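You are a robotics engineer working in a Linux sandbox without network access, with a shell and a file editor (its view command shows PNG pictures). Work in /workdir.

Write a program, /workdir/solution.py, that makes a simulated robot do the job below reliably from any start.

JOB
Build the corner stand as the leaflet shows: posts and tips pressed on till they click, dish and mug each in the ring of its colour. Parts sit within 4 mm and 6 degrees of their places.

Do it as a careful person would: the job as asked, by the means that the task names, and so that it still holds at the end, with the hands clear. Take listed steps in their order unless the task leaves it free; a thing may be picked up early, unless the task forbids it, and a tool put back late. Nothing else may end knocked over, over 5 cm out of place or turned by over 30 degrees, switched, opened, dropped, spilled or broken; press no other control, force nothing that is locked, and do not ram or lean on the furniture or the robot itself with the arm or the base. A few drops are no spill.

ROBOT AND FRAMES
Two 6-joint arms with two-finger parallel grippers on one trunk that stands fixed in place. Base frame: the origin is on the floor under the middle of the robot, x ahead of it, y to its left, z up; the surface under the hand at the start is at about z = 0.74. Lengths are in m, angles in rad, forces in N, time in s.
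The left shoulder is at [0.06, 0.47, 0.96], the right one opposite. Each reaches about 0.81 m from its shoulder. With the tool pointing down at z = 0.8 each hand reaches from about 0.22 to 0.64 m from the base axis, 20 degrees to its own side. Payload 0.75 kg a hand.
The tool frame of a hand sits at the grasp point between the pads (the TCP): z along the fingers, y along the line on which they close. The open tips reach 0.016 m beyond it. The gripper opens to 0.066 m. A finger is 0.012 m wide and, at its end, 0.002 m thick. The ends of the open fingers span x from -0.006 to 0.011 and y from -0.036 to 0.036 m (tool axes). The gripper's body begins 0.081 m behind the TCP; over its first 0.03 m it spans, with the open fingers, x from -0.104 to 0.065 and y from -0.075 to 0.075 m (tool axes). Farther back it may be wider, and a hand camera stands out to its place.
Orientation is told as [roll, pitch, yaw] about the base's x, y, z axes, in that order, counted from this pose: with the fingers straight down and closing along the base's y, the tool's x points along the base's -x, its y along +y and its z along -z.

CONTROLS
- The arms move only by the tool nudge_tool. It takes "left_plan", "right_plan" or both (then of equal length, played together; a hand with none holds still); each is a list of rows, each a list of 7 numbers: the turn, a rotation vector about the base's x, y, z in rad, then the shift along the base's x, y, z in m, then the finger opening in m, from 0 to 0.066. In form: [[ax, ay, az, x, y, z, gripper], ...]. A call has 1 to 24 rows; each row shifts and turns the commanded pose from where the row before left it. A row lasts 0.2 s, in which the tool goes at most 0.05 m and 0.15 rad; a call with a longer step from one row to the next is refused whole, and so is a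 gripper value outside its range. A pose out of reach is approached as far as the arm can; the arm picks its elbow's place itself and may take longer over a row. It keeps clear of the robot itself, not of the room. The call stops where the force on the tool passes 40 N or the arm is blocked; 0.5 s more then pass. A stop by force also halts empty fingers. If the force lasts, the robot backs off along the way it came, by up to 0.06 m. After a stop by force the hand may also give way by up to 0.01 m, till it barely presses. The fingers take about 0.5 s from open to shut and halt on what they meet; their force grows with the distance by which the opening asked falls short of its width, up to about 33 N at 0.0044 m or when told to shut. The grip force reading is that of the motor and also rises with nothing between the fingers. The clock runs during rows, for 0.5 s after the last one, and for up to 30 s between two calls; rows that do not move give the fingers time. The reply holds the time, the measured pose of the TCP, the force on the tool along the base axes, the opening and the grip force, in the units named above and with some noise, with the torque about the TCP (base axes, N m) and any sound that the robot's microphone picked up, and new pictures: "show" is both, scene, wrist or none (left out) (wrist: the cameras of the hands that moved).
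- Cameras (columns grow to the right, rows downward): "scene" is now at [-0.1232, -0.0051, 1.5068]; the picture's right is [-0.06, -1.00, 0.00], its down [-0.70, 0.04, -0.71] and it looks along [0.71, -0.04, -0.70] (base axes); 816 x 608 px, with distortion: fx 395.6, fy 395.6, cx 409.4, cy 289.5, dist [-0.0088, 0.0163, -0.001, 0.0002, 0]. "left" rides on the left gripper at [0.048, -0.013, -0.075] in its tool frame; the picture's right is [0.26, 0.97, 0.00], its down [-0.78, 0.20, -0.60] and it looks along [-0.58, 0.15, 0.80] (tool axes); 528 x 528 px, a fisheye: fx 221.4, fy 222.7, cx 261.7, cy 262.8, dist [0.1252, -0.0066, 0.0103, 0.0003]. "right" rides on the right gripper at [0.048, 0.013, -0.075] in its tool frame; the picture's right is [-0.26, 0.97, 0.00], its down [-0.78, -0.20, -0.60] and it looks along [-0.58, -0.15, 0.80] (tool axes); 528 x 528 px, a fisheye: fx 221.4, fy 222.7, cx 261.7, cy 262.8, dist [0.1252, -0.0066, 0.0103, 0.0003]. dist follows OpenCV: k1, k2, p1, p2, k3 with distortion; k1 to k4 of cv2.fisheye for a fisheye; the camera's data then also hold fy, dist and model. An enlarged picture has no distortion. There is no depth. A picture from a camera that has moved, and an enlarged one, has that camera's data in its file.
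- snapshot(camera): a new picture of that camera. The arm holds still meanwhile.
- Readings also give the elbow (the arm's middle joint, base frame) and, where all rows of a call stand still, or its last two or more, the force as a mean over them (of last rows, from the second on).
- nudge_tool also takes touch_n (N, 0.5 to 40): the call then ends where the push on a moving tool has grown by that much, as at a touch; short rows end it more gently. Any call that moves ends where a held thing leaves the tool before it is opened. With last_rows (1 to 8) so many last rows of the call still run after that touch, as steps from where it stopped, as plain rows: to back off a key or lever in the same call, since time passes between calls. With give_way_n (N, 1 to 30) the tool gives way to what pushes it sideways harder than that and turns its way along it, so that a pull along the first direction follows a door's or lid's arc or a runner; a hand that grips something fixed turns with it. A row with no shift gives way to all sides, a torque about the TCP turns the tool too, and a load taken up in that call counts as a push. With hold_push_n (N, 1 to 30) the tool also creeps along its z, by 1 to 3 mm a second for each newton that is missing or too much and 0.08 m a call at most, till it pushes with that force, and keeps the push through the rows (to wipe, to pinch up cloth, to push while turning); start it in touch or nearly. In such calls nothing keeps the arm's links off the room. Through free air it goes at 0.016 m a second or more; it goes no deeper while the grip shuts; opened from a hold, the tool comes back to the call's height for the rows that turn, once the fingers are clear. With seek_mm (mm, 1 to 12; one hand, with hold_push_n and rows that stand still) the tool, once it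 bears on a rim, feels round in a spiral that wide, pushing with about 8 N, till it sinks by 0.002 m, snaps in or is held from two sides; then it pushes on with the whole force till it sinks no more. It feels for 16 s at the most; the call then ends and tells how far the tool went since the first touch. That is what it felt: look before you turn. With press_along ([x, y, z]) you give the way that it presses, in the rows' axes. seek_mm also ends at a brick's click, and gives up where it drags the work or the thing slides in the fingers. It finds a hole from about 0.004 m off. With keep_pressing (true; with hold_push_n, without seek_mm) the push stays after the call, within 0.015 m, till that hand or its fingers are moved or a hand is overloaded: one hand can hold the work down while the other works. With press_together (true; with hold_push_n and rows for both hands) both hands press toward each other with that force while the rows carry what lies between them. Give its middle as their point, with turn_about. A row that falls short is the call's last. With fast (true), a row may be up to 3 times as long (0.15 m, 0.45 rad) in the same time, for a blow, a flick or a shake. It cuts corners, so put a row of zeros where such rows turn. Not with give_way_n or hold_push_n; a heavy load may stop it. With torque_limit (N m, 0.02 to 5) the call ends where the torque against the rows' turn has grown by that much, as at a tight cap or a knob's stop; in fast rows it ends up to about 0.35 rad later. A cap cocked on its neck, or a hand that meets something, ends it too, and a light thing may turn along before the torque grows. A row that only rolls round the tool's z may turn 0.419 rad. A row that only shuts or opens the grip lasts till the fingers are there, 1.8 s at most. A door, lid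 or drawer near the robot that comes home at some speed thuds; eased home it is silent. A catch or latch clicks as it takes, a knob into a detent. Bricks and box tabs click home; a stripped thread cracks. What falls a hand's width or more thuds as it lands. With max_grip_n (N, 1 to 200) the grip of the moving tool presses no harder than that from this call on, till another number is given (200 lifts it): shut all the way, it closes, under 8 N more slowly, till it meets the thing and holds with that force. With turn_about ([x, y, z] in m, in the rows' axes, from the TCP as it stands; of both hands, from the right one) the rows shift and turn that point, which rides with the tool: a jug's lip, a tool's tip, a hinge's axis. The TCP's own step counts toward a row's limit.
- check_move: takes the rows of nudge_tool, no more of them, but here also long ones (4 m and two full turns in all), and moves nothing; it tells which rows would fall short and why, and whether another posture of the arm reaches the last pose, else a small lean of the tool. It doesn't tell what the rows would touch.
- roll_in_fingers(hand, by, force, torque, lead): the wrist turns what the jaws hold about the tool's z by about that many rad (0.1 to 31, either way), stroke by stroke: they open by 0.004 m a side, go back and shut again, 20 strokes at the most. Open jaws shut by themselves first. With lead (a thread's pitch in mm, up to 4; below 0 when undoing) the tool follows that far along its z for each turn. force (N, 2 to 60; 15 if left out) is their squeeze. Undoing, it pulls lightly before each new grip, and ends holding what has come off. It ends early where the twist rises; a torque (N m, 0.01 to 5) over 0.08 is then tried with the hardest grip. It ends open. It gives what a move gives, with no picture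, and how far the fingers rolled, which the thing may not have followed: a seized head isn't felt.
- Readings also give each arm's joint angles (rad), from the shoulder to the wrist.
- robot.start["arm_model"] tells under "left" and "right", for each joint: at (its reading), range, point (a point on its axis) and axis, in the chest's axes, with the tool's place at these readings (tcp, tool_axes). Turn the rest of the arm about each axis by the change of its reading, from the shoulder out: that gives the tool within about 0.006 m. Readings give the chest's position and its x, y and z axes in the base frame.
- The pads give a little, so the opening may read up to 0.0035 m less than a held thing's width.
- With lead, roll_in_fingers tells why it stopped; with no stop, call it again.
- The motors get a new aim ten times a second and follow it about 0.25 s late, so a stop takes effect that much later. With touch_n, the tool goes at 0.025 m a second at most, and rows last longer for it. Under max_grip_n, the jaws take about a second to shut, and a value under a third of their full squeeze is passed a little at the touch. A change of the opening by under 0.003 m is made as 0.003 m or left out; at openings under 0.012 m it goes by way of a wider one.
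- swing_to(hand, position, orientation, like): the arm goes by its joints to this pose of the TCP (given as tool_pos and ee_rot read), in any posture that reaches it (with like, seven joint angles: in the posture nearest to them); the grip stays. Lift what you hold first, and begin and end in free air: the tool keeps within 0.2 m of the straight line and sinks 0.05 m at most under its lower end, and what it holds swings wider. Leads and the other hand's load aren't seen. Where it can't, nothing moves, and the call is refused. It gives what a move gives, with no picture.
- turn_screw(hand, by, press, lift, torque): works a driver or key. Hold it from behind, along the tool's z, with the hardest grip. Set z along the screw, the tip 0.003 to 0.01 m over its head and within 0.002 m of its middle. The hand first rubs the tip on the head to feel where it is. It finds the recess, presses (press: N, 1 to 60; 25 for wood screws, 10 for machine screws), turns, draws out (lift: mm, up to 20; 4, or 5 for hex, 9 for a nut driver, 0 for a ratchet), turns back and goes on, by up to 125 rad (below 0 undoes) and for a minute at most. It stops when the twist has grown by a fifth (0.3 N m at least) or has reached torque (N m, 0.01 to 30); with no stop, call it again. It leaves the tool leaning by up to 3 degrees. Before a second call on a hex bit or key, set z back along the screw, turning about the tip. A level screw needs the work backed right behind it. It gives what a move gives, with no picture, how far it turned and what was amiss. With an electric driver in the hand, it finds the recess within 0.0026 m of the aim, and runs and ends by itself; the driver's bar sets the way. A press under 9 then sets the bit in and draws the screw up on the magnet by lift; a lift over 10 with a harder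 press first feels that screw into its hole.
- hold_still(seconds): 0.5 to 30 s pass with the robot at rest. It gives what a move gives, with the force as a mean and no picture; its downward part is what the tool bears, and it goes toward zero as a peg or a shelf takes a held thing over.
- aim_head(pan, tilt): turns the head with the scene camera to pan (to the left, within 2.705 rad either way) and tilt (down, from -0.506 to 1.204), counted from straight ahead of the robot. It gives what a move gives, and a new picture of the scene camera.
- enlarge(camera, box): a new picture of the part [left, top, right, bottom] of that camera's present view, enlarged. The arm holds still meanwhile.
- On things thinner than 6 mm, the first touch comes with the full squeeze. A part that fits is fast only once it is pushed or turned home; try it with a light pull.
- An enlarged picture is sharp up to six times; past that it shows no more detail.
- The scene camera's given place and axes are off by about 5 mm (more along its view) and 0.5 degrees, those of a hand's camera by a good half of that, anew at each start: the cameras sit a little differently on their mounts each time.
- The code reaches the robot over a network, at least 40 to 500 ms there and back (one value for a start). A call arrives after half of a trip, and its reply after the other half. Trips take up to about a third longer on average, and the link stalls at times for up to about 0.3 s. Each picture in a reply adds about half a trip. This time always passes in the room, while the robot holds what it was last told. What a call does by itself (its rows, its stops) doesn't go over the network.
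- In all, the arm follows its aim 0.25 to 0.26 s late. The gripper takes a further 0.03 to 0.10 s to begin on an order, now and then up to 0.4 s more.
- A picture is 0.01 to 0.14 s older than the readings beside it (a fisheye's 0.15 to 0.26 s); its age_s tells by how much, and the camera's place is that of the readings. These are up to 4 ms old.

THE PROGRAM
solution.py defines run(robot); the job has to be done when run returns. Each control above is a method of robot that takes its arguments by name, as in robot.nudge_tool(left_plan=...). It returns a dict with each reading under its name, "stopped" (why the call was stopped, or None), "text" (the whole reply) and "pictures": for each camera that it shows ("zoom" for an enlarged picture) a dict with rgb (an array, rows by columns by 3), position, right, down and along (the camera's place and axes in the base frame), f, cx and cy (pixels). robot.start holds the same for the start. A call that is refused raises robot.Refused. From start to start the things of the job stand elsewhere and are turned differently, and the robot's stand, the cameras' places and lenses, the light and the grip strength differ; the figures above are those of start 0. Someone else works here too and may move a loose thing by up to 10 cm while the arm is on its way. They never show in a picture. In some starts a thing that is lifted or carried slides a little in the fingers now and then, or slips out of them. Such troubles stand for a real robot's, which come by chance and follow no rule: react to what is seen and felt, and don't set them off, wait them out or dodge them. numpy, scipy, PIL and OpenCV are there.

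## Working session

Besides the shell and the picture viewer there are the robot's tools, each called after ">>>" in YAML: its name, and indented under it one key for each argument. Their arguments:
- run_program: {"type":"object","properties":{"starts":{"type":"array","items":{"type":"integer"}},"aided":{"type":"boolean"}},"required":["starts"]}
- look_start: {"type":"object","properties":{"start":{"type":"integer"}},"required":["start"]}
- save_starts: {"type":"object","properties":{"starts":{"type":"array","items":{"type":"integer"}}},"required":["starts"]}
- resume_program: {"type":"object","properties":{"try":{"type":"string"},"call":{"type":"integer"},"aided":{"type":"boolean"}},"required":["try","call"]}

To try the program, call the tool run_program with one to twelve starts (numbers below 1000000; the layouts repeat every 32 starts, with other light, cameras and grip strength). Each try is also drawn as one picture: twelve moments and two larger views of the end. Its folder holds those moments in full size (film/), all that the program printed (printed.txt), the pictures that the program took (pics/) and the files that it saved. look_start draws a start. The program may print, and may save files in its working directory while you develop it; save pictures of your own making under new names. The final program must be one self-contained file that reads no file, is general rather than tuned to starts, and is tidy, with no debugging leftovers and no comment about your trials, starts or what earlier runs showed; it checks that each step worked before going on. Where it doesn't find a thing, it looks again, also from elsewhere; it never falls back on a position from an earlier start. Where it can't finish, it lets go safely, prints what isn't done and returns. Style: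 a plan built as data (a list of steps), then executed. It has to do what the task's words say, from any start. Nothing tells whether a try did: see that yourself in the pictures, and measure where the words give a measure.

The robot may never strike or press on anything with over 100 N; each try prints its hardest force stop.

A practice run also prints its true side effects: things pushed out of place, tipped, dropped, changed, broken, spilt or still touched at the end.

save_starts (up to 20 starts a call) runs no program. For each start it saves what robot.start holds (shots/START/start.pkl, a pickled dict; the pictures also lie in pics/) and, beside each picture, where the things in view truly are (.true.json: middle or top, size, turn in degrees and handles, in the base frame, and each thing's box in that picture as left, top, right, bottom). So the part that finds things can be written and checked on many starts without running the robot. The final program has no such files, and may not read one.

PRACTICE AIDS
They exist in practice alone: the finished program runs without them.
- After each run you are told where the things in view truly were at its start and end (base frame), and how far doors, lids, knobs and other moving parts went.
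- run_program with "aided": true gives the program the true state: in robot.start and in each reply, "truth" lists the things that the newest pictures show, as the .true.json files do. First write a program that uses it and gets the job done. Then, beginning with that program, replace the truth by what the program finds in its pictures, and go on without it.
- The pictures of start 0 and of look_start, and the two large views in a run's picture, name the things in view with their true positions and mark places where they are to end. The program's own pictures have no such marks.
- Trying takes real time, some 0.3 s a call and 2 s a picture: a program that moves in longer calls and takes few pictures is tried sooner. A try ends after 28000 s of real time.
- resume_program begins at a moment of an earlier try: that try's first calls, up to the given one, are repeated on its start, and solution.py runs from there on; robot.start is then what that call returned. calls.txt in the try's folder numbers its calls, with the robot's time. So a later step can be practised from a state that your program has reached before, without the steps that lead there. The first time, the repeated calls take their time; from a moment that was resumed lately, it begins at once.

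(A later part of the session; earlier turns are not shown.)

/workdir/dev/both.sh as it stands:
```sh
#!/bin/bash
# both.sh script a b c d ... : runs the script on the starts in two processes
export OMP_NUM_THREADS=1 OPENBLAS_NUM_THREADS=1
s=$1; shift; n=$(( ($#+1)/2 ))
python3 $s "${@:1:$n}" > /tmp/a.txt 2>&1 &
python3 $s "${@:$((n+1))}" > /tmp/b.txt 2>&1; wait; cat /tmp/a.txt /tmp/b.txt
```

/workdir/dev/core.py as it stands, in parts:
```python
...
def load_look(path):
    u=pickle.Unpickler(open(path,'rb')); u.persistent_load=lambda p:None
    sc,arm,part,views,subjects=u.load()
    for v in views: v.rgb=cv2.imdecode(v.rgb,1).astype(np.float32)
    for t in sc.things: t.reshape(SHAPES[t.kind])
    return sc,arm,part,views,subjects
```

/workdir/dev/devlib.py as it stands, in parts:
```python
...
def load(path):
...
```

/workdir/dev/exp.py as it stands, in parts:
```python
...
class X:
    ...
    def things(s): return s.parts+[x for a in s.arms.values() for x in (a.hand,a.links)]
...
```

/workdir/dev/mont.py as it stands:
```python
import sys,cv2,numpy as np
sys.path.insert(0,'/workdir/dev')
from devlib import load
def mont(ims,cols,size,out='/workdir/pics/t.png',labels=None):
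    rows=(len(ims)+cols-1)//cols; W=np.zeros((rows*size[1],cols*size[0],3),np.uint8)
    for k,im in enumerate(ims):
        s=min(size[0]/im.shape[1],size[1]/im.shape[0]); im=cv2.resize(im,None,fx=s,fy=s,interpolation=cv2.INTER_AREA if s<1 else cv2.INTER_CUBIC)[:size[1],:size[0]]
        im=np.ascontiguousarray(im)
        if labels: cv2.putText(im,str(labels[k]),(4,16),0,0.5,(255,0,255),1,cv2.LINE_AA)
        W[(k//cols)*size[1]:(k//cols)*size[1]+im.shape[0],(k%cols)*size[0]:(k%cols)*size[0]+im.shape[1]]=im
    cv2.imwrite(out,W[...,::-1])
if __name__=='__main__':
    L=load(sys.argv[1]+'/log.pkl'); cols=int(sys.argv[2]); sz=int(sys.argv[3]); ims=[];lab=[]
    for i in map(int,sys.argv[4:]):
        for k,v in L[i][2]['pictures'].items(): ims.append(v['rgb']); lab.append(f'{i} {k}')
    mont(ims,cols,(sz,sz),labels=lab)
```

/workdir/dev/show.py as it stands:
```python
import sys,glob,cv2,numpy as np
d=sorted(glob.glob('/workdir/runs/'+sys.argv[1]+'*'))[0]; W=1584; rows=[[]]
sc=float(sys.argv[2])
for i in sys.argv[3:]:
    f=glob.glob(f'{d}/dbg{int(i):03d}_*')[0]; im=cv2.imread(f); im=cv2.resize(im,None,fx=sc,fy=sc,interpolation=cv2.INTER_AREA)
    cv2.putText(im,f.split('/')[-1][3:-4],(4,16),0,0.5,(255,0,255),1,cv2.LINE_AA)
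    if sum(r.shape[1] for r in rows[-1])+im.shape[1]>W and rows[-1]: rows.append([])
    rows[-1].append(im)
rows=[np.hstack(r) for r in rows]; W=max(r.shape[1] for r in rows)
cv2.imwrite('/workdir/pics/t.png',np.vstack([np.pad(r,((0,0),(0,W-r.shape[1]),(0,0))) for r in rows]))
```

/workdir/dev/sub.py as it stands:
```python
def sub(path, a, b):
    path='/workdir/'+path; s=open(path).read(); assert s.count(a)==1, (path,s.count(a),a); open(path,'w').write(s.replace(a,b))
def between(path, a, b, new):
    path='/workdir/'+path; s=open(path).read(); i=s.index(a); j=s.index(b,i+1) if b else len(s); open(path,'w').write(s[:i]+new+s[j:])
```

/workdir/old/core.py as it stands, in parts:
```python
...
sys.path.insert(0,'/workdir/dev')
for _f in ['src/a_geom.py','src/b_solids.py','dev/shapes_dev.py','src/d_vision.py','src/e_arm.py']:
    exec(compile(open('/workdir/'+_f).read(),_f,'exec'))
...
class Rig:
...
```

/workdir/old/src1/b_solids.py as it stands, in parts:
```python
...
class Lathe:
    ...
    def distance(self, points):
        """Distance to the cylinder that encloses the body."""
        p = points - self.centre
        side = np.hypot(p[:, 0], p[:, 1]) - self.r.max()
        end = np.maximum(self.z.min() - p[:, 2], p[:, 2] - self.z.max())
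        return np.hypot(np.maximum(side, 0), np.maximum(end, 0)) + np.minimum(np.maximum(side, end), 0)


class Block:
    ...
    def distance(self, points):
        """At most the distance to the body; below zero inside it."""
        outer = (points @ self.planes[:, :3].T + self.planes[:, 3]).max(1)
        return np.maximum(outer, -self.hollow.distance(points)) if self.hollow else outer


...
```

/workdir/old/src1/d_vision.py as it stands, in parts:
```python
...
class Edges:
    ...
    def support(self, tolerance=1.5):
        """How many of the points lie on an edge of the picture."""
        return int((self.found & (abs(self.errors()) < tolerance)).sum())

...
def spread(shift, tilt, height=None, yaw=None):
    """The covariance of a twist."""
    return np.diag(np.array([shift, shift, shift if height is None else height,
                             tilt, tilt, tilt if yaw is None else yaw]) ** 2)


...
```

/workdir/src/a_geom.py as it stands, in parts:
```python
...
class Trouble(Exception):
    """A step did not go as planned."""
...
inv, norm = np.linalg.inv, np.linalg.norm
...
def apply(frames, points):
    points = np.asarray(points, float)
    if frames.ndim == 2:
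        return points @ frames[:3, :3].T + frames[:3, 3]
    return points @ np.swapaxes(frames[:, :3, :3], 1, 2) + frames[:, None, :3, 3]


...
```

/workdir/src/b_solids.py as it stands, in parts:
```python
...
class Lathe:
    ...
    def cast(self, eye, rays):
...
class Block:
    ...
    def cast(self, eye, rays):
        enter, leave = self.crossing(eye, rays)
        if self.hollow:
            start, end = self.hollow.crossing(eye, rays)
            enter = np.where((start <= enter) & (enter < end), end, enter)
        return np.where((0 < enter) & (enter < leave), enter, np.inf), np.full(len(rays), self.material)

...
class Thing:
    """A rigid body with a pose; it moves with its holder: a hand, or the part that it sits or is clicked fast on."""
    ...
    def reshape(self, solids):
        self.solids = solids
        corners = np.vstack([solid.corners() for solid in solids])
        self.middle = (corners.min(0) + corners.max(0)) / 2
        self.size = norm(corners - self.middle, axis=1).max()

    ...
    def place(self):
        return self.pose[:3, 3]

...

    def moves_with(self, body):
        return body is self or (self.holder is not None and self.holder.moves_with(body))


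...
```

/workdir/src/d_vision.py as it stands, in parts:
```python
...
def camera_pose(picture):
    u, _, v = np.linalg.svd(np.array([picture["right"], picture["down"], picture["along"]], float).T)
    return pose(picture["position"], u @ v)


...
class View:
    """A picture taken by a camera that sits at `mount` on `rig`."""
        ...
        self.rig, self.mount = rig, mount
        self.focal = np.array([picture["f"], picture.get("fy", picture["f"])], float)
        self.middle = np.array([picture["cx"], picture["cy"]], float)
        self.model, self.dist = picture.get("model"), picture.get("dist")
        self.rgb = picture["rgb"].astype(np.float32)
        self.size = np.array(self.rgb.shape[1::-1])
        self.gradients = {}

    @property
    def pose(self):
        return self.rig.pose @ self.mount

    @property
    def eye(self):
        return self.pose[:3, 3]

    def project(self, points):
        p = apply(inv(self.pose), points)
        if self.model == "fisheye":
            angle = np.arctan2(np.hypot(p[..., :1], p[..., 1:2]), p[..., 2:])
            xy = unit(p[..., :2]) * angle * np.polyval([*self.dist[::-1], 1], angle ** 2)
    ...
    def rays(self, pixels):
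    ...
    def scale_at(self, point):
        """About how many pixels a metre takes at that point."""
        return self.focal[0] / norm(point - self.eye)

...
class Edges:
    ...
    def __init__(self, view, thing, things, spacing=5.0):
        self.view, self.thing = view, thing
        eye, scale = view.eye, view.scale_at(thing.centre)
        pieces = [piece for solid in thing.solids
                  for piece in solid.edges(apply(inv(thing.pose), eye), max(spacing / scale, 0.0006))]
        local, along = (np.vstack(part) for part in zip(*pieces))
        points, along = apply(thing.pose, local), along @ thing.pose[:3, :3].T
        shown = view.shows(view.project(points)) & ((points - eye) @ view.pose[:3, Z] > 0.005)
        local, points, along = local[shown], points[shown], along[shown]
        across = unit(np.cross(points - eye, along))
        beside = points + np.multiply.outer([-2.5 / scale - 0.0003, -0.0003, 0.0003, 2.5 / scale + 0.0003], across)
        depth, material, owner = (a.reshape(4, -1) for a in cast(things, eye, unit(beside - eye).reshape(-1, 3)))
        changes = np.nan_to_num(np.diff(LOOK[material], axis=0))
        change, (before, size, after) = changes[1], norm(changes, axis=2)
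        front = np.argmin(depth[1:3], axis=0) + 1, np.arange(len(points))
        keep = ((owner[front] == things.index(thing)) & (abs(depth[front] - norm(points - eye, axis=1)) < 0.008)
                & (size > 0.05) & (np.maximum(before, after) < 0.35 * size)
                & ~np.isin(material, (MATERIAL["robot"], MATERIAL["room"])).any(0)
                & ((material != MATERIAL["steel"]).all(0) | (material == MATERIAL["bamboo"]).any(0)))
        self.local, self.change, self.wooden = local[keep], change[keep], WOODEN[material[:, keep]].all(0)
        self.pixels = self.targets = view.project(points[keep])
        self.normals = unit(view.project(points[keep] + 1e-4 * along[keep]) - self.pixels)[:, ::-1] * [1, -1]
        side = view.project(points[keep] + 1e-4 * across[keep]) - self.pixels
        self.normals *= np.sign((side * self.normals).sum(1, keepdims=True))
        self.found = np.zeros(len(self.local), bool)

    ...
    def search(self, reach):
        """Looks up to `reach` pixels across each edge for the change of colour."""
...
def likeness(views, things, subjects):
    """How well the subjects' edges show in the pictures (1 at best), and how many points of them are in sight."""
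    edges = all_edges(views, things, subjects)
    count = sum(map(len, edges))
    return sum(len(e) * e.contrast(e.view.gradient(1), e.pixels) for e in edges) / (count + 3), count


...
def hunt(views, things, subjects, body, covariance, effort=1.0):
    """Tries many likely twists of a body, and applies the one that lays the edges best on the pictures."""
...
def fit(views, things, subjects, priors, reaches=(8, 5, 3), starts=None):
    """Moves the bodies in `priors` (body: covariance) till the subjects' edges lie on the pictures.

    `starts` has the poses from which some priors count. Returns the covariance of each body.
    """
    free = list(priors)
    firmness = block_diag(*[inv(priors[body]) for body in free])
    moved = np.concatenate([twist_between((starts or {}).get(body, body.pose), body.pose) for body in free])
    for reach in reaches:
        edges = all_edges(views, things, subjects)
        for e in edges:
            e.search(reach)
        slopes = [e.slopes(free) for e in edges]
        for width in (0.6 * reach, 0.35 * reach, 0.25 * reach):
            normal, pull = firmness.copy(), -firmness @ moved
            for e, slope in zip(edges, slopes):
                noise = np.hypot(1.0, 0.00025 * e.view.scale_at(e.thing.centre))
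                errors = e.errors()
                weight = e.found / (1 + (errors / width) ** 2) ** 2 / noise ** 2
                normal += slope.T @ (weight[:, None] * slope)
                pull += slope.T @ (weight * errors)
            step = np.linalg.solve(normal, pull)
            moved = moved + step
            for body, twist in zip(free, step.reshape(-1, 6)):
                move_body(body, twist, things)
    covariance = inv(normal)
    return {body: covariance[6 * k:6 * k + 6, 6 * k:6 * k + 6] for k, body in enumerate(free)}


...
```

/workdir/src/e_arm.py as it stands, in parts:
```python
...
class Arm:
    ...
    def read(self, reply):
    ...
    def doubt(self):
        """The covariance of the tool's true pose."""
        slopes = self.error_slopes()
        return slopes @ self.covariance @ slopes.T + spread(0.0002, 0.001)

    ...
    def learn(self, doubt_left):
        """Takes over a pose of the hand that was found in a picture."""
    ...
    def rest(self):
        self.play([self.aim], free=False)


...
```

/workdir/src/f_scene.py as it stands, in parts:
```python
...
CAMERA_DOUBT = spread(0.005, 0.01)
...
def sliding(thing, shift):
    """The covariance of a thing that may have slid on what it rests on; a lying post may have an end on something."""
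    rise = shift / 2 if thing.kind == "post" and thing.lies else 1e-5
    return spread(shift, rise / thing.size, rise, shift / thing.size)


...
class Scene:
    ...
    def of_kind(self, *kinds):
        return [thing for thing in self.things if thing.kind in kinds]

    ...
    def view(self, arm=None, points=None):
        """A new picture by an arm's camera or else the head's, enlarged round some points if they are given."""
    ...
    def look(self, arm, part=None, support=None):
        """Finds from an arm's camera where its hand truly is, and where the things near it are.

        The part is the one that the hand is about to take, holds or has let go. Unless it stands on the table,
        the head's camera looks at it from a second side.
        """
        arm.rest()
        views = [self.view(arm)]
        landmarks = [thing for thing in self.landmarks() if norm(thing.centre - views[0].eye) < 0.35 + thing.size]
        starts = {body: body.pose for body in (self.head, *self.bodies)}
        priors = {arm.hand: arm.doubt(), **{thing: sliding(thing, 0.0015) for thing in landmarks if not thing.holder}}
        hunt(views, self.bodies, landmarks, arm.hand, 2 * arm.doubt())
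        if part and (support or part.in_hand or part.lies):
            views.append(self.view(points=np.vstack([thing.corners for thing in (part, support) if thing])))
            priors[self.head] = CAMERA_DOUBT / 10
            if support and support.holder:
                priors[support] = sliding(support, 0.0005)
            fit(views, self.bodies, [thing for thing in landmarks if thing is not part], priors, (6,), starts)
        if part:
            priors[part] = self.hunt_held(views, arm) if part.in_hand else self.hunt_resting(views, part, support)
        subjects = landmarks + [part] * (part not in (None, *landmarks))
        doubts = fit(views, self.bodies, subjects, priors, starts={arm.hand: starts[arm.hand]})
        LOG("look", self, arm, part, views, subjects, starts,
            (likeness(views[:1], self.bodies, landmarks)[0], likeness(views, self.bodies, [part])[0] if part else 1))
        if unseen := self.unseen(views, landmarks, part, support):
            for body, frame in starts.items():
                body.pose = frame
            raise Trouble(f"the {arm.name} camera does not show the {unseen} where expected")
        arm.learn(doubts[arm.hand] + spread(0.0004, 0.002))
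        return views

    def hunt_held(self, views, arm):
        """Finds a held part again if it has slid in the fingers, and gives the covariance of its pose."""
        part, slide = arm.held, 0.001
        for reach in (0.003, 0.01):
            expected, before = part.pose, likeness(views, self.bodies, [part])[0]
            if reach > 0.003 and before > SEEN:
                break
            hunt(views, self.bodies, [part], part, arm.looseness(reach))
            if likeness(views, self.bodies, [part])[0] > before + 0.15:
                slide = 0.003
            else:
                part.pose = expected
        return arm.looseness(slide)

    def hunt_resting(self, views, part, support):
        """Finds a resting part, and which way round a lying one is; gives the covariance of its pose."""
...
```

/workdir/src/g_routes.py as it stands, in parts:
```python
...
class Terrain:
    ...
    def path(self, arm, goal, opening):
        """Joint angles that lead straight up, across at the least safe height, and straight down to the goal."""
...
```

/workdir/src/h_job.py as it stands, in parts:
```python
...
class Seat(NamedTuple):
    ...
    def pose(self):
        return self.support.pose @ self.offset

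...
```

View /workdir/pics/t.png

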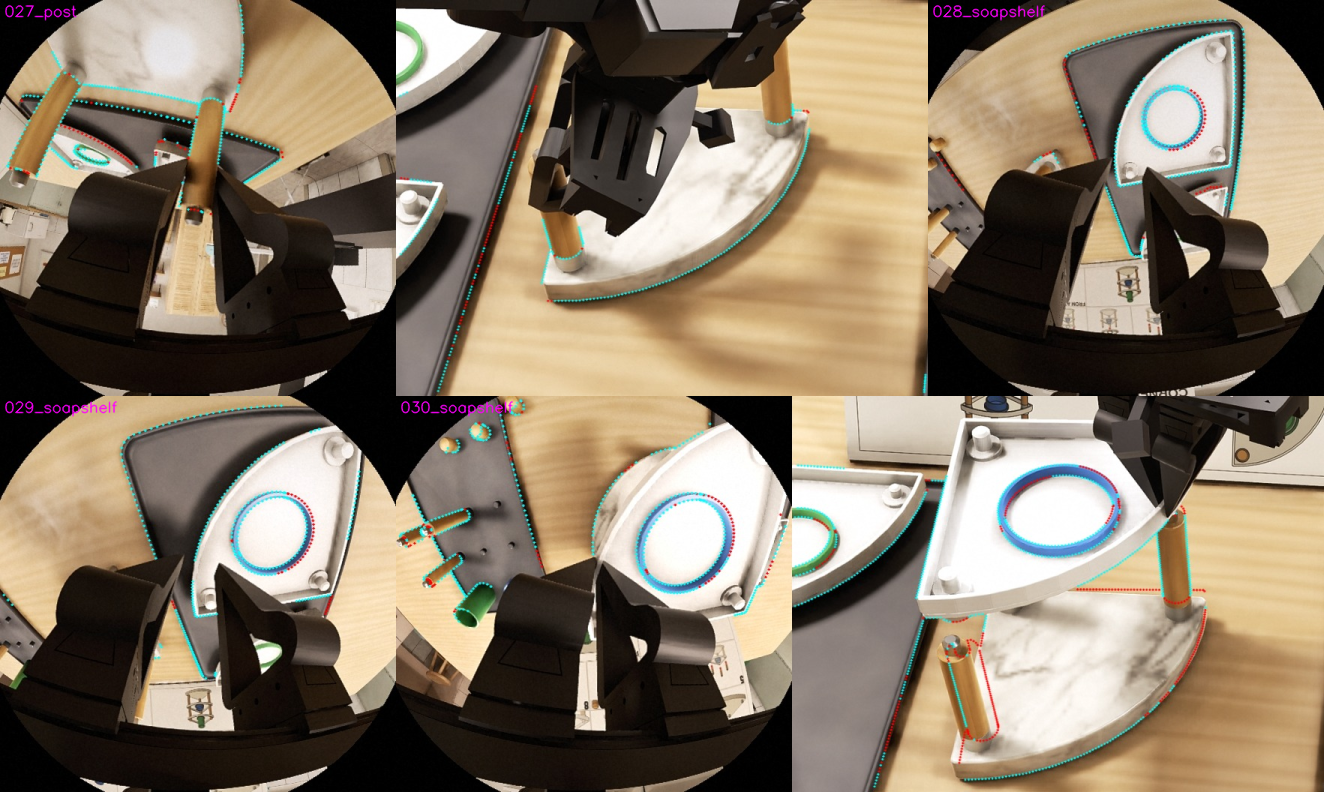

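```bash
cd /workdir && python3 - <<'E'
import re,glob,numpy as np
for d in sorted(glob.glob('runs/02[34]_*')):
    L=open(d+'/dev.log').read().split('\n'); prev=''
    for i,l in enumerate(L):
        m=re.search(r'inhand \[([^\]]*)\]',l)
        if 'ROUTE' in l: kind=l.split()[3]
        if m:
            v=np.array(m[1].split(),float)
            if (np.linalg.norm(v[:3])>2.2 or np.linalg.norm(v[3:])>4) and 'deliver' in prev: print(d[5:],kind,prev.split('gap')[1][:5],re.sub(r'\s+',' ',l)[:170])
        prev=l
E
dev/brief.sh 024_start31 | cut -c1-260 | head -30
```

```text
023_start1 post  16.4  49 165 look#7 q [0.77 0.56] hand [-4.7 0.2 -3. -0.3 -2.3 1.2] inhand [ 1.9 -1.7 -3. -1.3 -3.1 -1.3] err [ 66.5 -201.5 -9.1] tilt 4
023_start1 post  16.4 119 411 look#15 q [0.73 0.35] hand [ 0.7 2.6 2.7 0.6 -0.2 0.2] inhand [-2.2 0.3 2.2 -0.1 -1.9 0.1] err [ 66.3 -206.9 -7.9] tilt 7
023_start5 post  16.5 136 340 look#20 q [0.86 0.42] hand [ 0.3 -0.8 0.3 0.1 0.1 0. ] inhand [-1.4 0.6 3. 0. -2. 1. ] err [-1.4 -0.8 0.5] tilt 3
023_start5 dish  3.1  276 629 look#44 q [0.93 0.62] hand [-0.1 -1. -0.7 0. -0.2 0.2] inhand [-0.1 0.8 -4.6 0.2 3.4 -0.4] err [ 0. 0.3 -1.5] tilt 4
023_start5 post  16.5 401 894 look#63 q [0.86 0.79] hand [-0.1 -0.2 -0.6 -0.1 -0. -0.1] inhand [ 1.4 0.3 2.2 -0.5 0.1 -0.3] err [-0.6 0.2 -0.7] tilt 1
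023_start5 tip  17.6 653 1383 look#93 q [0.85 0.85] hand [ 0.6 0.1 0.6 0.1 -0. -0.2] inhand [-5.5 0.3 1.5 -0.1 0.3 -0.8] err [ 0.3 0.3 -1.8] tilt 2
023_start5 mug  46.8 699 1486 look#99 q [0.8 0.52] hand [ 0.3 0.7 -0.4 -0.9 -0. -0.3] inhand [ 4.6 0.7 0.8 -0.5 3.3 0.7] err [-2.7 -1.6 0.9] tilt 0
024_start2 post  16.4  84 219 look#13 q [0.84 0.84] hand [ 0.5 -0.7 0.7 0.1 0.1 -0. ] inhand [-1. -0.6 2. 0.5 -0.8 -0.1] err [ 0.8 -0.7 0.7] tilt 1
024_start2 dish  3.4  277 514 look#41 q [0.88 0.54] hand [ 0.3 0.6 -0.7 -0.5 -0.2 -0. ] inhand [ 0.3 1.2 2.7 -3.2 -1.1 0.8] err [ 0.2 0.8 -2.2] tilt 2
024_start2 post  16.4 354 649 look#54 q [0.83 0.86] hand [ 0.5 -0. -0.5 0.1 0.1 0.2] inhand [-1.1 -0.8 3.5 0.4 -0.3 -0.7] err [ 0.9 0.2 -1.3] tilt 2
024_start2 mug  2.3  477 883 look#70 q [0.91 0.64] hand [-2.9 -0.5 -1.5 -0. -0.5 -0.3] inhand [ 1.4 -0.2 4.8 1.7 2.7 -0.6] err [-1.1 -0.8 -0.8] tilt 3
024_start2 tip  17.7 576 1086 look#85 q [0.78 0.92] hand [-1. -0.8 0.6 0.2 -0.5 -0. ] inhand [-0.6 -0.2 2.8 0. -0. 0.3] err [-2.6 -1. 0.5] tilt 1
024_start2 tip  17.7 762 1574 look#117 q [0.83 0.86] hand [ 1.6 -1.2 0.6 -0.1 0.1 0. ] inhand [-3.2 -0.1 0.8 0.4 -4.7 -1.2] err [0.5 0.4 0.5] tilt 4
024_start2 tip  17.4 852 1810 look#133 q [0.6 0.9] hand [-0.6 -0.7 -1. -0.2 0.6 -0.2] inhand [ 1.3 0. -2.1 0.6 0.6 0.3] err [ 1.5 1.3 -1.9] tilt 3
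024_start2 tip  17.7 1065 2324 look#169 q [0.77 0.74] hand [-0.3 -1. -0.1 -0.1 0. 0.2] inhand [-2.7 -1.1 5.9 1.4 -0.9 -2.7] err [ 2.6 0.2 -0.5] tilt 7
024_start2 tip  17.7 1106 2429 look#175 q [0.52 0.54] hand [ 1.2 1.8 0.5 0.1 0.3 -0.4] inhand [-1.2 0.6 4.3 -0.1 -2.7 -0.4] err [-3.5 0.8 1. ] tilt 27
024_start2 tip  17.7 1155 2529 look#181 q [0.64 0.73] hand [ 5.4 -3.4 0.6 -0. 0.1 -0.2] inhand [-1.3 -0.2 1.9 0.4 -1.3 -0.3] err [ 1.1 -1.2 0. ] tilt 5
024_start30 post  16.7 147 373 look#21 q [0.79 0.81] hand [ 0.2 -1.6 -0.2 0.3 -0.1 0.1] inhand [-1.8 0.4 5.1 0.6 0.7 0.4] err [ 4. 0.5 -2.8] tilt 3
024_start30 post  16.7 187 446 look#27 q [0.86 0.79] hand [ 0.4 0.6 0.4 -0.2 -0.1 -0.2] inhand [-0.7 0.5 3. -0.1 -0.4 0.5] err [-1.8 -0.7 0.7] tilt 3
024_start30 post(aside)  16.7 315 696 look#46 q [0.78 0.85] hand [-0.6 -0.2 -0.2 -0.1 0.2 0. ] inhand [-2.4 -0.7 0.8 0.6 -2.4 -0.2] err [ 2.4 -1.7 -0.5] tilt 3
024_start30 post  16.3 427 942 look#63 q [0.93 0.8 ] hand [ 0.7 0.2 -0.5 -0.1 -0.1 0.1] inhand [-1.3 -0. 1.8 0.3 -0.4 0.7] err [ 0.6 0. -1. ] tilt 1
024_start30 tip  17.7 815 1908 look#116 q [0.92 0.73] hand [ 1.2 0.5 -0.6 -0.3 0. 0.1] inhand [ 1.2 -0.3 1.7 0.7 6. 1.8] err [-0. -1.7 -0.8] tilt 6
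024_start30 mug  45.6 850 2014 look#122 q [0.88 0.55] hand [ 0.8 -0.5 0.5 -0. -0. 0.2] inhand [ 0.6 -0. 6.5 -0.4 -1.9 -0.6] err [ 2.5 -0.3 -0.4] tilt 2
024_start31 post  16.5 123 361 look#16 q [0.92 0.78] hand [-0.1 0.4 1.2 -0.2 0.1 -0.2] inhand [-1.7 -0. 1.6 0.1 -1.7 -0.1] err [ 0. -0.9 1. ] tilt 1
024_start31 soap  2.3  216 558 look#29 q [0.87 0.88] hand [ 2.1 2.1 2.4 0.3 -0. 0.3] inhand [ 0.4 -0.3 2.7 1.2 0.1 -0.1] err [-0.3 0.3 2.1] tilt 1
024_start31 dish  4.0  254 628 look#36 q [0.88 0.74] hand [ 2.1 1. -0.2 -0.2 0.2 -0.1] inhand [ 1.8 -1.3 -2.6 -1.2 -1.4 0.9] err [0.2 0. 0.1] tilt 2
024_start31 post  16.5 296 706 look#43 q [0.89 0.81] hand [-0.6 1. 0. -0.3 -0.4 0.3] inhand [-2.3 -0.1 2. 0.4 -1.3 0.8] err [-0.4 1.6 0.6] tilt 2
024_start4 post  16.6 114 297 look#17 q [0.7 0.74] hand [-0.6 -0.7 1.9 0.1 -0.1 -0. ] inhand [-1. -0.3 -4. -0.2 -2.8 -0.1] err [-4.1 0.8 4.9] tilt 1
024_start4 soap  2.2  294 642 look#46 q [0.74 0.88] hand [-5.8 -3.9 1. -0.3 0.3 0.2] inhand [-2.5 -1.2 8.5 3.4 0.4 1.3] err [ 1.1 -0.1 -0.2] tilt 4
024_start4 dish  4.6  336 720 look#53 q [0.88 0.61] hand [-1.2 -0.7 -1. -0.1 0.4 0.6] inhand [ 0.2 -0.9 -1.9 -1.2 -6.2 0.9] err [0.1 0.2 0.6] tilt 8
024_start4 post  16.6 372 788 look#60 q [0.92 0.69] hand [-2.3 -0.2 1.5 -0.1 -0.1 0.4] inhand [-1.9 0.5 2.5 -0.1 -2. 0.9] err [ 0.3 1.4 -0.5] tilt 2
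024_start4 post  16.3 447 955 look#72 q [0.73 0.65] hand [-1. 0.3 -0.9 -0.3 0.2 0. ] inhand [-2.5 -0.7 2.5 -1.1 -3.2 -2. ] err [-0.4 -1.1 0.4] tilt 5
024_start4 tip  17.8 603 1351 look#97 q [0.21 0.78] hand [-0.2 0.1 0.4 -0.4 -0.1 -0. ] inhand [ 1.8 -0.2 -2.1 -0.9 3.2 -0.8] err [ 2.1 1.3 -2.1] tilt 3
024_start4 tip  17.8 653 1461 look#103 q [0.23 0.78] hand [ 0.4 -0. 1.5 -0.3 -0.1 0. ] inhand [-1.5 0.4 4.8 -0.2 0.1 0.7] err [ 1.8 1.5 -1.6] tilt 2
024_start4 tip  17.8 678 1524 look#105 q [0.2 0.29] hand [ 0.4 0.1 0.3 -0.6 -0.4 0.4] inhand [-6.3 0.3 3.2 -0.3 0.1 2.2] err [-1.4 1. 0.6] tilt 1
024_start4 tip  17.8 730 1646 look#111 q [0.2 0.8] hand [-1.2 -0.2 1.2 -0.3 -0.2 0.3] inhand [ 2.1 -0. -3.2 0.7 0.5 1.7] err [-0.8 1.1 0.8] tilt 2
== /workdir/runs/024_start31
30 t155 #4 post r c2.6 l0.80 | seat | **44 #7 PRINT Trouble: the right camera does not show the tip where expected  minq 0.78/0.74 n3
seat | thud | **56 #7 STOPPED stopped in row 10 (right hand): the held thing left the tool; the commanded pose is now the measured one
**56 #7 PRINT Trouble: the right arm stopped: stopped in row 10 (right hand): the held thing left the tool; the commanded pose is now the measured one
67 t268 #7 post r c2.5 l0.80 | seat | d(0.4,2.4) | snap@5.5  minq 0.76/0.70 n6
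107 t337 #13 post r c0.3 l0.40 | seat | d(0.2,2.1) | snap@10.5  minq 0.84/0.78 n6
144 t395 #19 post r c1.8 l0.70 | seat | d(3.3,1.1) | snap@10.5  minq 0.77/0.69 n6
185 t471 #25 soap shelf l c0.3 l0.10 | **191 #26 PRINT Trouble: the left camera does not show the post where expected  minq 0.82/0.98 n1
201 t531 #26 soap shelf l c0.4 l0.10 | seat | d(1.0,4.) | d(1.1,3.)  minq 0.80/0.88 n7
235 t593 #33 dish r c1.2 l0.55 | seat | d(0.9,1.4) | d(0.6,0.7)  minq 0.79/0.72 n7
276 t669 #40 post l c1.6 l0.60 | seat | d(0.6,5.3) | snap@13.0  minq 0.84/0.69 n6
322 t756 #46 post r c0.6 l0.40 | seat | d(0.3,1.5) | d(0.5,1.1) | d(0.6,1.4) | snap@24.0 | **388 #54 PRINT Trouble: no arm can take a post to its seat  minq 0.82/0.70 n8
**398 #54 PRINT Trouble: no arm can take a post to its seat
**404 #54 PRINT Trouble: no arm can take a post to its seat
**410 #54 PRINT Trouble: no arm can take a post to its seat
416 t966 #54 post l c2.4 l0.80 | **422 #55 PRINT Trouble: the left arm stopped: left hand out of reach, approached as far as the arm can  minq 0.76/0.38 n1
430 t992 #55 post l c6.6 l1.20 | **435 #56 PRINT Trouble: the left arm stopped: left hand out of reach, approached as far as the arm can  minq 0.81/0.38 n1
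**443 #56 PRINT Trouble: no arm can take a post to its seat
**449 #56 PRINT Trouble: no arm can take a post to its seat
455 t1044 #56 post l c7.7 l1.20 | **461 #57 PRINT Trouble: the left arm stopped: left hand out of reach, approached as far as the arm can  minq 0.70/0.38 n1
**469 #57 PRINT Trouble: no arm can take a post to its seat
**481 #57 PRINT Not done: post on the soap shelf, mug shelf on the soap shelf, tip on the mug shelf, tip on the mug shelf, tip on the mug shelf, mug on the mug shelf
**481 #57 end
```

```bash
cd /workdir && cat > dev/hover.py <<'E'
import re,glob,sys,numpy as np,collections
S=collections.defaultdict(list)
for d in sorted(g for a in sys.argv[1:] for g in glob.glob('/workdir/runs/'+a+'*')):
    L=open(d+'/dev.log').read().split('\n'); last=None; first=False
    for i,l in enumerate(L):
        if 'ROUTE' in l: kind=l.split()[3]; first=True
        m=re.search(r'look#(\d+).*err \[([^\]]*)\] tilt (\d+)',l)
        if m: last=(np.array(m[2].split(),float),int(m[3]),m[1])
        if ' hover ' in l and first and last:
            S[kind].append((d.split('/')[-1],*last)); first=False
for k,v in S.items():
    e=np.array([x[1] for x in v]); r=np.linalg.norm(e[:,:2],axis=1)
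    print(k,len(v),'mean',e.mean(0).round(1),'sd',e.std(0).round(1),'lateral median %.1f'%np.median(r),'worst:',[(v[i][0][-8:],v[i][3],v[i][1].tolist()) for i in np.argsort(-r)[:3]])
E
python3 dev/hover.py 023_start5 024
```

```text
post 29 mean [ 0.  -0.1  0. ] sd [1.6 0.6 1.1] lateral median 1.1 worst: [('_start31', '24', [-4.8, 1.0, -0.2]), ('_start30', '23', [4.4, 0.2, -2.6]), ('4_start4', '68', [2.8, 0.5, -1.3])]
soap 5 mean [-0.9  0.2  1.9] sd [1.3 1.2 1. ] lateral median 1.0 worst: [('4_start4', '32', [-2.6, 2.6, 2.4]), ('4_start2', '33', [-2.1, -0.5, 3.6]), ('_start31', '31', [-1.0, 0.0, 1.4])]
dish 6 mean [ 0.5  0.2 -0.5] sd [0.3 0.6 1. ] lateral median 0.6 worst: [('4_start2', '43', [0.8, 1.6, -1.5]), ('3_start5', '46', [0.8, 0.0, -1.1]), ('3_start5', '39', [0.7, 0.2, -2.0])]
mug 6 mean [ 0.1 -1.   0.1] sd [1.6 0.5 0.9] lateral median 1.5 worst: [('3_start5', '101', [-2.6, -1.8, 1.0]), ('_start30', '124', [2.4, -0.7, -0.1]), ('4_start2', '72', [-1.3, -1.2, -0.7])]
tip 11 mean [ 0.7 -0.1 -0.5] sd [1.2 0.6 0.6] lateral median 1.0 worst: [('_start30', '106', [3.1, -0.6, -0.6]), ('4_start2', '87', [-1.8, -1.0, -0.1]), ('4_start4', '93', [2.0, -0.3, -1.1])]
```

```bash
cd /workdir && cp -r src old/v6 && cat > dev/t17.py <<'E'
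import sys,re; sys.path.insert(0,'/workdir/dev')
import core
from core import *
cv2.setNumThreads(1)
out=collections.defaultdict(list)
for run in sys.argv[1:]:
    L=open(f'/workdir/runs/{run}/dev.log').read().split('\n'); last=None; first=False
    for l in L:
        if 'ROUTE' in l: kind=l.split()[3]; first=True
        m=re.search(r'look#(\d+).*err \[([^\]]*)\] tilt (\d+)',l)
        if m: last=(np.array(m[2].split(),float)/1e3,int(m[1]))
        if ' hover ' in l and first and kind in('post','tip','mug','dish'):
            first=False
            sc,arm,part,views,subjects=load_look(f'/workdir/runs/{run}/look{last[1]:03d}.pk')
            part.pose=pose(-last[0])@part.pose; base=sc.of_kind('base')[0]; t0=apply(inv(base.pose),part.centre)
            sup=[t for t in sc.of_kind(*FLAT) if t.moves_with(base)]; sup=max(sup,key=lambda t:t.place[2])
            it=itertools.cycle(views); sc.view=lambda *a,**k:next(it); arm.rest=lambda:None; arm.learn=lambda d:None
            try:
                for k in range(3): sc.look(arm,part,sup)
            except Trouble as e: print(run,last[1],e); continue
            e=base.pose[:3,:3]@(apply(inv(base.pose),part.centre)-t0); out[kind].append((norm(e[:2])*1e3,last[1]))
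    print(run,{k:[round(x[0],1) for x in v] for k,v in out.items()}); out.clear()
E
time dev/both.sh dev/t17.py 024_start30 024_start31 024_start4 024_start2
```

```text
024_start30 {'post': [np.float64(0.6), np.float64(4.6), np.float64(1.5), np.float64(1.3), np.float64(2.6), np.float64(1.6)], 'dish': [np.float64(0.5)], 'mug': [np.float64(0.9), np.float64(2.6)], 'tip': [np.float64(1.9), np.float64(4.1), np.float64(1.0)]}
024_start31 {'post': [np.float64(1.2), np.float64(0.3), np.float64(5.3), np.float64(1.0), np.float64(0.7)], 'dish': [np.float64(0.1)]}
024_start4 {'post': [np.float64(2.9), np.float64(1.1), np.float64(2.2), np.float64(0.5), np.float64(2.3), np.float64(1.5)], 'dish': [np.float64(0.1)], 'mug': [np.float64(1.0)], 'tip': [np.float64(0.6), np.float64(4.9)]}
024_start2 {'post': [np.float64(0.8), np.float64(0.6), np.float64(0.8), np.float64(1.5), np.float64(1.0), np.float64(2.0)], 'dish': [np.float64(1.8)], 'mug': [np.float64(1.9)], 'tip': [np.float64(0.7), np.float64(2.1), np.float64(1.0)]}
real	1m17.451s
user	2m20.895s
sys	0m0.715s
```

```bash
cd /workdir && sed -i 's/\[round(x\[0\],1) for x in v\]/[round(float(x[0]),1) for x in v]/' dev/t17.py && python3 - <<'E'
import sys; sys.path.insert(0,'dev')
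from sub import *
sub('src/d_vision.py','''        self.pixels = self.targets = view.project(points[keep])
''','''        self.outward = -np.diff((owner[1:3, keep] == things.index(thing)).astype(int), axis=0)[0]
        self.pixels = self.targets = view.project(points[keep])
''')
sub('src/d_vision.py','''                noise = np.hypot(1.0, 0.00025 * e.view.scale_at(e.thing.centre))
                errors = e.errors()
                weight = e.found / (1 + (errors / width) ** 2) ** 2 / noise ** 2
                normal += slope.T @ (weight[:, None] * slope)
                pull += slope.T @ (weight * errors)
''','''                noise = np.hypot(1.0, 0.00025 * e.view.scale_at(e.thing.centre))
                errors = e.errors()
                weight = e.found / (1 + (errors / width) ** 2) ** 2 / noise ** 2
                # A whole outline may show a little too wide or too narrow: that tells nothing of the distance.
                swell = weight * e.outward
                weighted = slope.T * weight - np.outer(slope.T @ swell, swell) / (swell @ e.outward + 2 / noise ** 2)
                normal += weighted @ slope
                pull += weighted @ errors
''')
between('src/f_scene.py','''        arm.rest()
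        views = [self.view(arm)]''','''    def hunt_held''','''        arm.rest()
        views = [self.view(arm)]
        landmarks = [thing for thing in self.landmarks() if norm(thing.centre - views[0].eye) < 0.35 + thing.size]
        starts = {body: body.pose for body in (self.head, *self.bodies)}
        priors = {arm.hand: arm.doubt(), **{thing: sliding(thing, 0.0015) for thing in landmarks if not thing.holder}}
        hunt(views, self.bodies, landmarks, arm.hand, 2 * arm.doubt())
        if part and (support or part.in_hand or part.lies):
            views.append(self.view(points=np.vstack([thing.corners for thing in (part, support) if thing])))
            priors[self.head] = CAMERA_DOUBT / 10
            if support and support.holder:
                priors[support] = sliding(support, 0.0005)
            fit(views, self.bodies, [thing for thing in landmarks if thing is not part], priors, (6,), starts)
        if part:
            priors[part] = self.hunt_held(views, arm) if part.in_hand else self.hunt_resting(views, part, support)
        subjects = landmarks + [part] * (part not in (None, *landmarks))
        doubts = fit(views, self.bodies, subjects, priors,
                     starts={body: frame for body, frame in starts.items() if body is not part})
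        LOG("look", self, arm, part, views, subjects, starts,
            (likeness(views[:1], self.bodies, landmarks)[0], likeness(views, self.bodies, [part])[0] if part else 1))
        unseen = self.unseen(views, landmarks, part, support)
        # What is only seen in passing keeps the place that the head found for it.
        updated = [] if unseen else [arm.hand, part, support and support.root]
        for body, frame in starts.items():
            if body is self.head or not any(body.moves_with(other) for other in updated):
                body.pose = frame
        if unseen:
            raise Trouble(f"the {arm.name} camera does not show the {unseen} where expected")
        arm.learn(doubts[arm.hand] + spread(0.0004, 0.002))
        return views

''')
sub('src/b_solids.py','''    def moves_with(self, body):''','''    @property
    def root(self):
        return self.holder.root if self.holder else self

    def moves_with(self, body):''')
E
time dev/both.sh dev/t17.py 024_start30 024_start31 024_start4 024_start2
```

```text
024_start30 {'post': [0.6, 4.4, 1.3, 0.8, 2.5, 1.5], 'dish': [0.7], 'mug': [0.9, 2.5], 'tip': [1.5, 2.9, 1.1]}
024_start31 {'post': [1.2, 0.5, 4.2, 1.1, 0.3], 'dish': [0.3]}
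024_start4 {'post': [0.9, 0.3, 2.7, 0.6, 1.1, 0.9], 'dish': [0.2], 'mug': [0.5], 'tip': [0.5, 0.9]}
024_start2 {'post': [0.8, 0.5, 1.0, 1.5, 0.5, 2.0], 'dish': [1.0], 'mug': [1.5], 'tip': [1.3, 2.1, 0.8]}
real	1m11.593s
user	2m9.162s
sys	0m0.517s
```

```bash
cd /workdir && grep -E "look#(21|22|23|24) " runs/024_start30/dev.log runs/024_start31/dev.log | cut -c1-220; python3 dev/show.py 024_start30 1.0 23 && cp pics/t.png /tmp/a.png && python3 dev/show.py 024_start31 1.0 24 && python3 -c "
import cv2,numpy as np
a,b=cv2.imread('/tmp/a.png'),cv2.imread('/workdir/pics/t.png');w=min(a.shape[1],b.shape[1]);cv2.imwrite('/workdir/pics/t.png',np.vstack([a[:,:w],b[:,:w]]))"
```

```text
runs/024_start30/dev.log:147  373   look#21 q [0.79 0.81] hand [ 0.2 -1.6 -0.2  0.3 -0.1  0.1]  inhand [-1.8  0.4  5.1  0.6  0.7  0.4] err [ 4.   0.5 -2.8] tilt 3
runs/024_start30/dev.log:151  380   look#22 q [0.79 0.8 ] hand [ 0.  -0.3 -0.   0.1 -0.   0. ]  inhand [-0.1  0.   0.  -0.1 -0.1  0.1] err [ 3.6  0.7 -2.2] tilt 2
runs/024_start30/dev.log:155  386   look#23 q [0.8  0.82] hand [ 0.1 -0.  -0.3  0.  -0.   0. ]  inhand [ 0. -0. -0.  0. -0. -0.] err [ 4.4  0.2 -2.6] tilt 2
runs/024_start30/dev.log:165  402   look#24 q [0.8  0.86] hand [ 0.  -0.1 -0.3 -0.  -0.   0. ]  inhand [-0.3 -0.2  0.2  0.1 -0.3 -0.1] err [ 4.1  0.9 -2. ] tilt 2
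runs/024_start31/dev.log:150  405   look#21 q [0.81 0.78] hand [ 0.   0.4  0.4 -0.  -0.  -0.1]  part [-0.1  0.2 -0. ] err [2.6 1.4 0. ] tilt 0
runs/024_start31/dev.log:160  425   look#22 q [0.81 0.69] hand [-1.3  1.1 -0.2 -0.2 -0.1 -0.4]  inhand [ 0.4  1.6 -0.5 -0.9  0.4  0.8] err [-3.6  0.3  3. ] tilt 2
runs/024_start31/dev.log:164  432   look#23 q [0.8  0.72] hand [-0.8 -0.2  0.2 -0.  -0.3 -0.1]  inhand [-0.2 -0.3  1.9 -0.  -0.8 -0. ] err [-4.8  0.4  1.3] tilt 1
runs/024_start31/dev.log:168  438   look#24 q [0.79 0.82] hand [-0.4 -0.2 -0.   0.  -0.3  0. ]  inhand [-0.4 -0.1  1.9 -0.  -0.9  0. ] err [-4.8  1.  -0.2] tilt 1
```

View /workdir/pics/t.png

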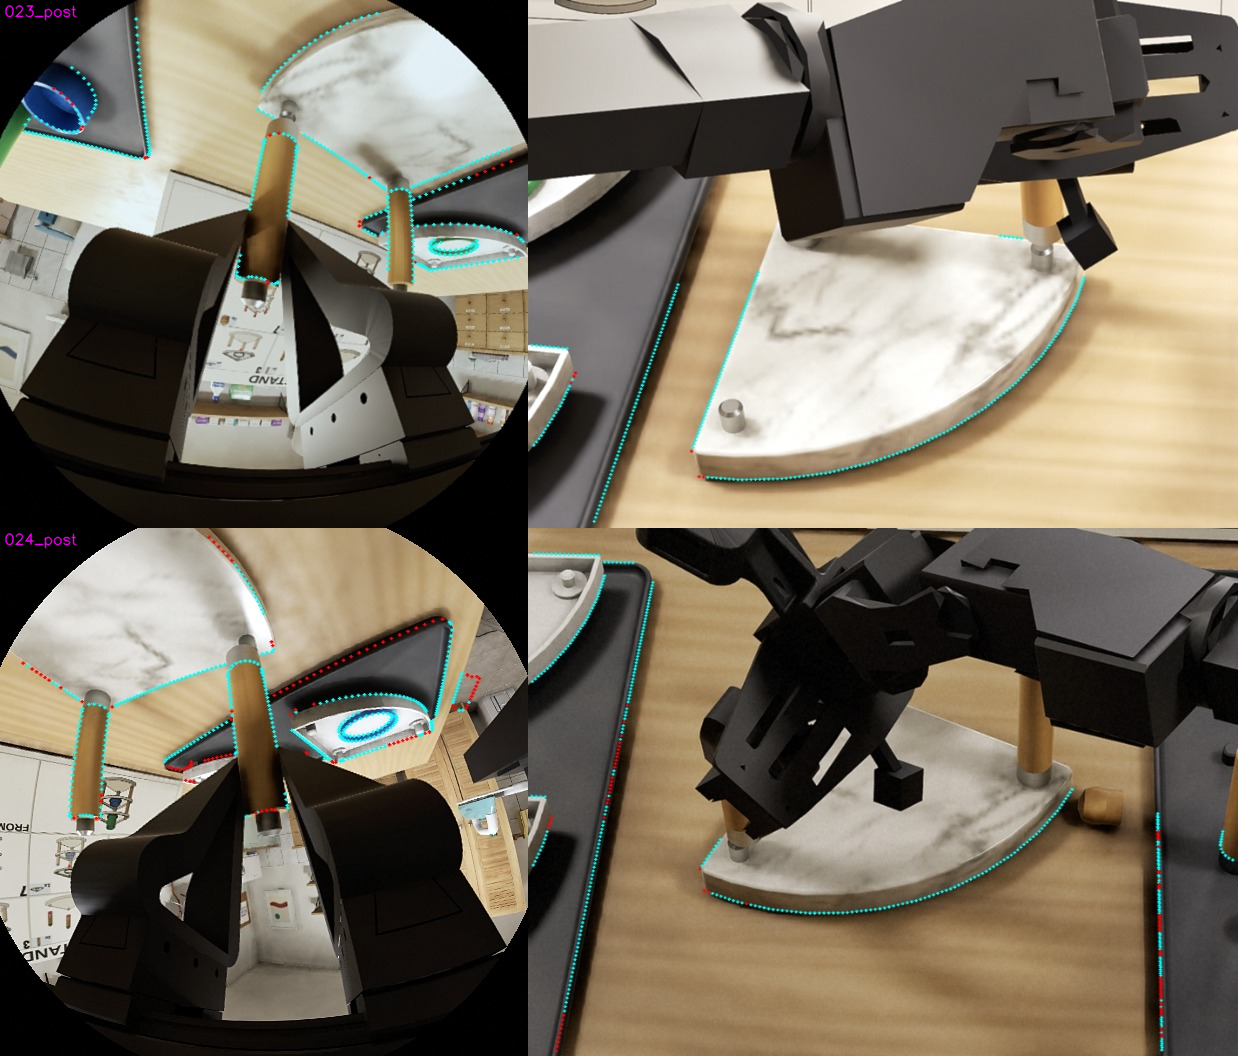

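```bash
cd /workdir && cat > dev/t18.py <<'E'
import sys; sys.path.insert(0,'/workdir/dev')
from core import *
ims=[]
for a in sys.argv[1:]:
    run,i=a.split(':')
    sc,arm,part,views,subjects=load_look('/workdir/runs/%s/look%03d.pk'%(run,int(i)))
    v=views[1]; im=v.rgb.astype(np.uint8).copy()
    g=np.mgrid[0:v.size[1]:2,0:v.size[0]:2][::-1]; px=g.reshape(2,-1).T; rays=v.rays(px)
    for k,s in enumerate(arm.hand.solids+arm.limbs.solids):
        t=Thing('x',arm.pose if k<len(arm.hand.solids) else pose(),[s]); m=np.isfinite(cast([t],v.eye,rays)[0]).reshape(g.shape[1:]).astype(np.uint8)
        cs,_=cv2.findContours(m,cv2.RETR_EXTERNAL,cv2.CHAIN_APPROX_SIMPLE)
        cv2.drawContours(im,[c*2 for c in cs],-1,[(255,0,0),(255,0,0),(0,255,0),(0,255,0),(0,255,255),(255,0,255),(255,255,0),(0,128,255),(255,255,255),(255,255,255)][k],2)
    ims.append(cv2.resize(im,(530,395),interpolation=cv2.INTER_AREA))
ims+=[0*ims[0]]*(-len(ims)%3)
cv2.imwrite('/workdir/pics/t.png',np.vstack([np.hstack(ims[k:k+3]) for k in range(0,len(ims),3)])[...,::-1])
E
python3 dev/t18.py 024_start30:23 024_start31:24 024_start4:93 024_start2:87 024_start30:106 024_start4:68
```

```text
(no output)
```

View /workdir/pics/t.png

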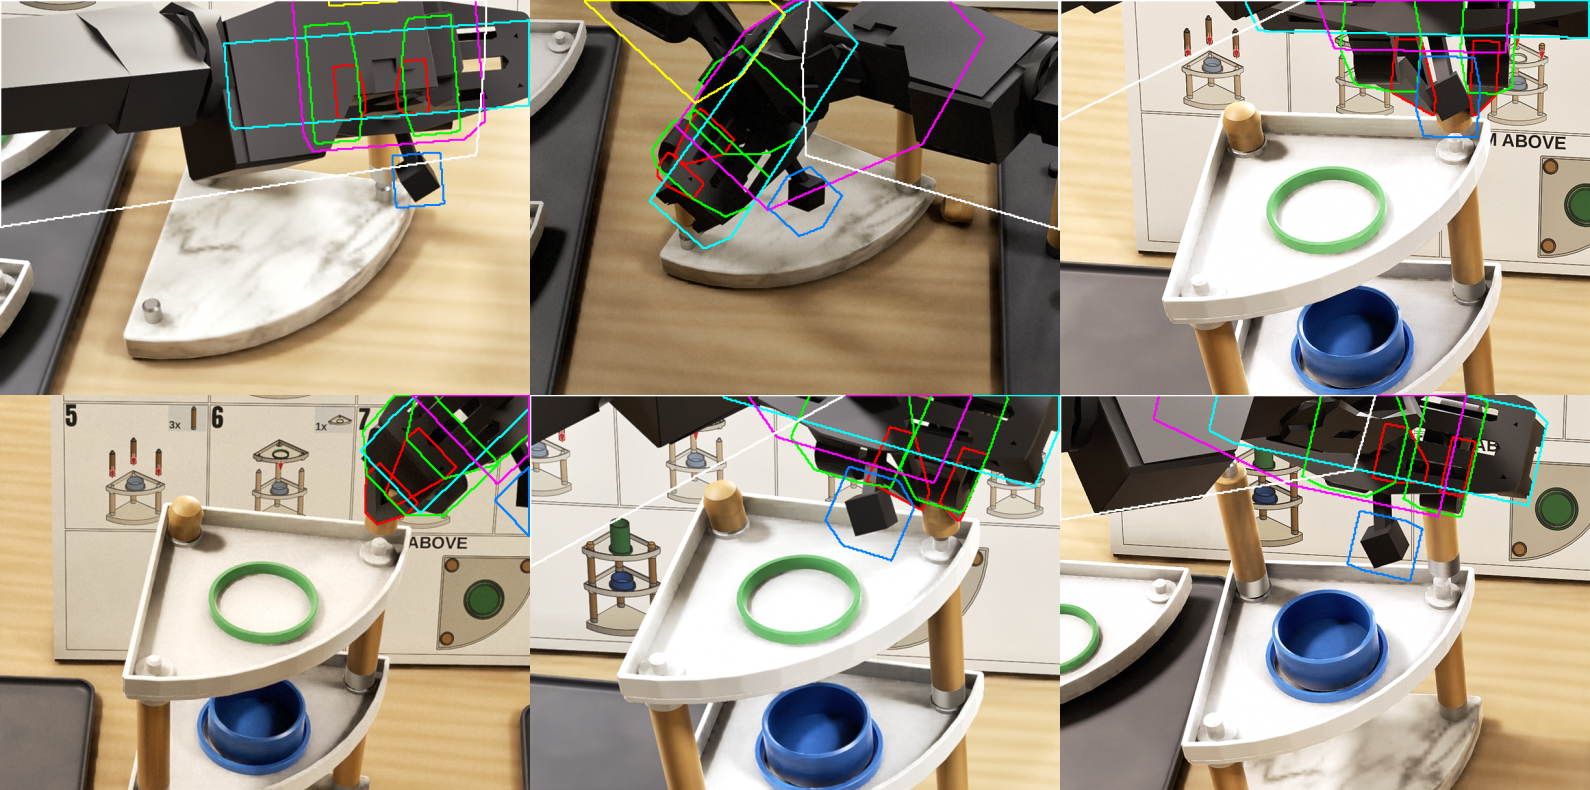

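```bash
cd /workdir && python3 - <<'E'
import sys; sys.path.insert(0,'/workdir/dev')
from core import *
ims=[]
def pics(run,upto):
    with open(f'/workdir/runs/{run}/log.pkl','rb') as f:
        for i in range(upto):
            try: n,kw,r=pickle.load(f)
            except EOFError: return
            if n=='snapshot' and kw['camera']=='scene': yield i,r['pictures']['scene']
for run,upto in (('024_start31',70),('024_start4',30),('024_start2',30),('023_start5',30),('024_start30',30),('023_start1',30)):
    i,p=list(pics(run,upto))[-1]; p['rgb']=cv2.imdecode(p['rgb'],1); v=View(p,Rig(camera_pose(p))); im=p['rgb'].copy()
    for x in np.arange(0.1,1.01,0.1):
        for y in np.arange(-1,1.01,0.1):
            c=v.project(np.array([x,y,.74])); cv2.circle(im,tuple(c.astype(int).tolist()),2,(255,0,0) if abs(y)<.01 or abs(abs(y)-.5)<.01 or abs(x-.5)<.01 else (0,0,255),-1)
    ims.append(cv2.resize(im,(530,395),interpolation=cv2.INTER_AREA))
cv2.imwrite('/workdir/pics/t.png',np.vstack([np.hstack(ims[k:k+3]) for k in range(0,len(ims),3)])[...,::-1])
E
awk '$1>=18 && $1<=67' runs/024_start31/dev.log | grep -E "found|recheck|PRINT" | cut -c1-150
```

```text
 21  128 found tip 0.34 [ 0.439 -0.033  0.749] axis [-0.3 -1.  -0. ] [-3.5  2.7  0.5]
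 27  145 found tip 0.37 [0.381 0.046 0.75 ] axis [ 1.  -0.1  0. ] [-62.   82.1   0.5]
 44  183 PRINT Trouble: the right camera does not show the tip where expected
 55  216 found tip 0.31 [ 0.46  -0.042  0.75 ] axis [-0.  1.  0.] [17.4 -5.8  0.5]
 56  222 PRINT Trouble: the right arm stopped: stopped in row 10 (right hand): the held thing left the tool; the commanded pose is now the measured on
 64  246 found post 0.36 [0.235 0.332 0.751] axis [-0.  1.  0.] [-180.2  437.1  -40.7]
 67  265 found tip 0.26 [ 0.46  -0.042  0.749] axis [-0.  1. -0.] [17.5 -5.6  0.5]
```

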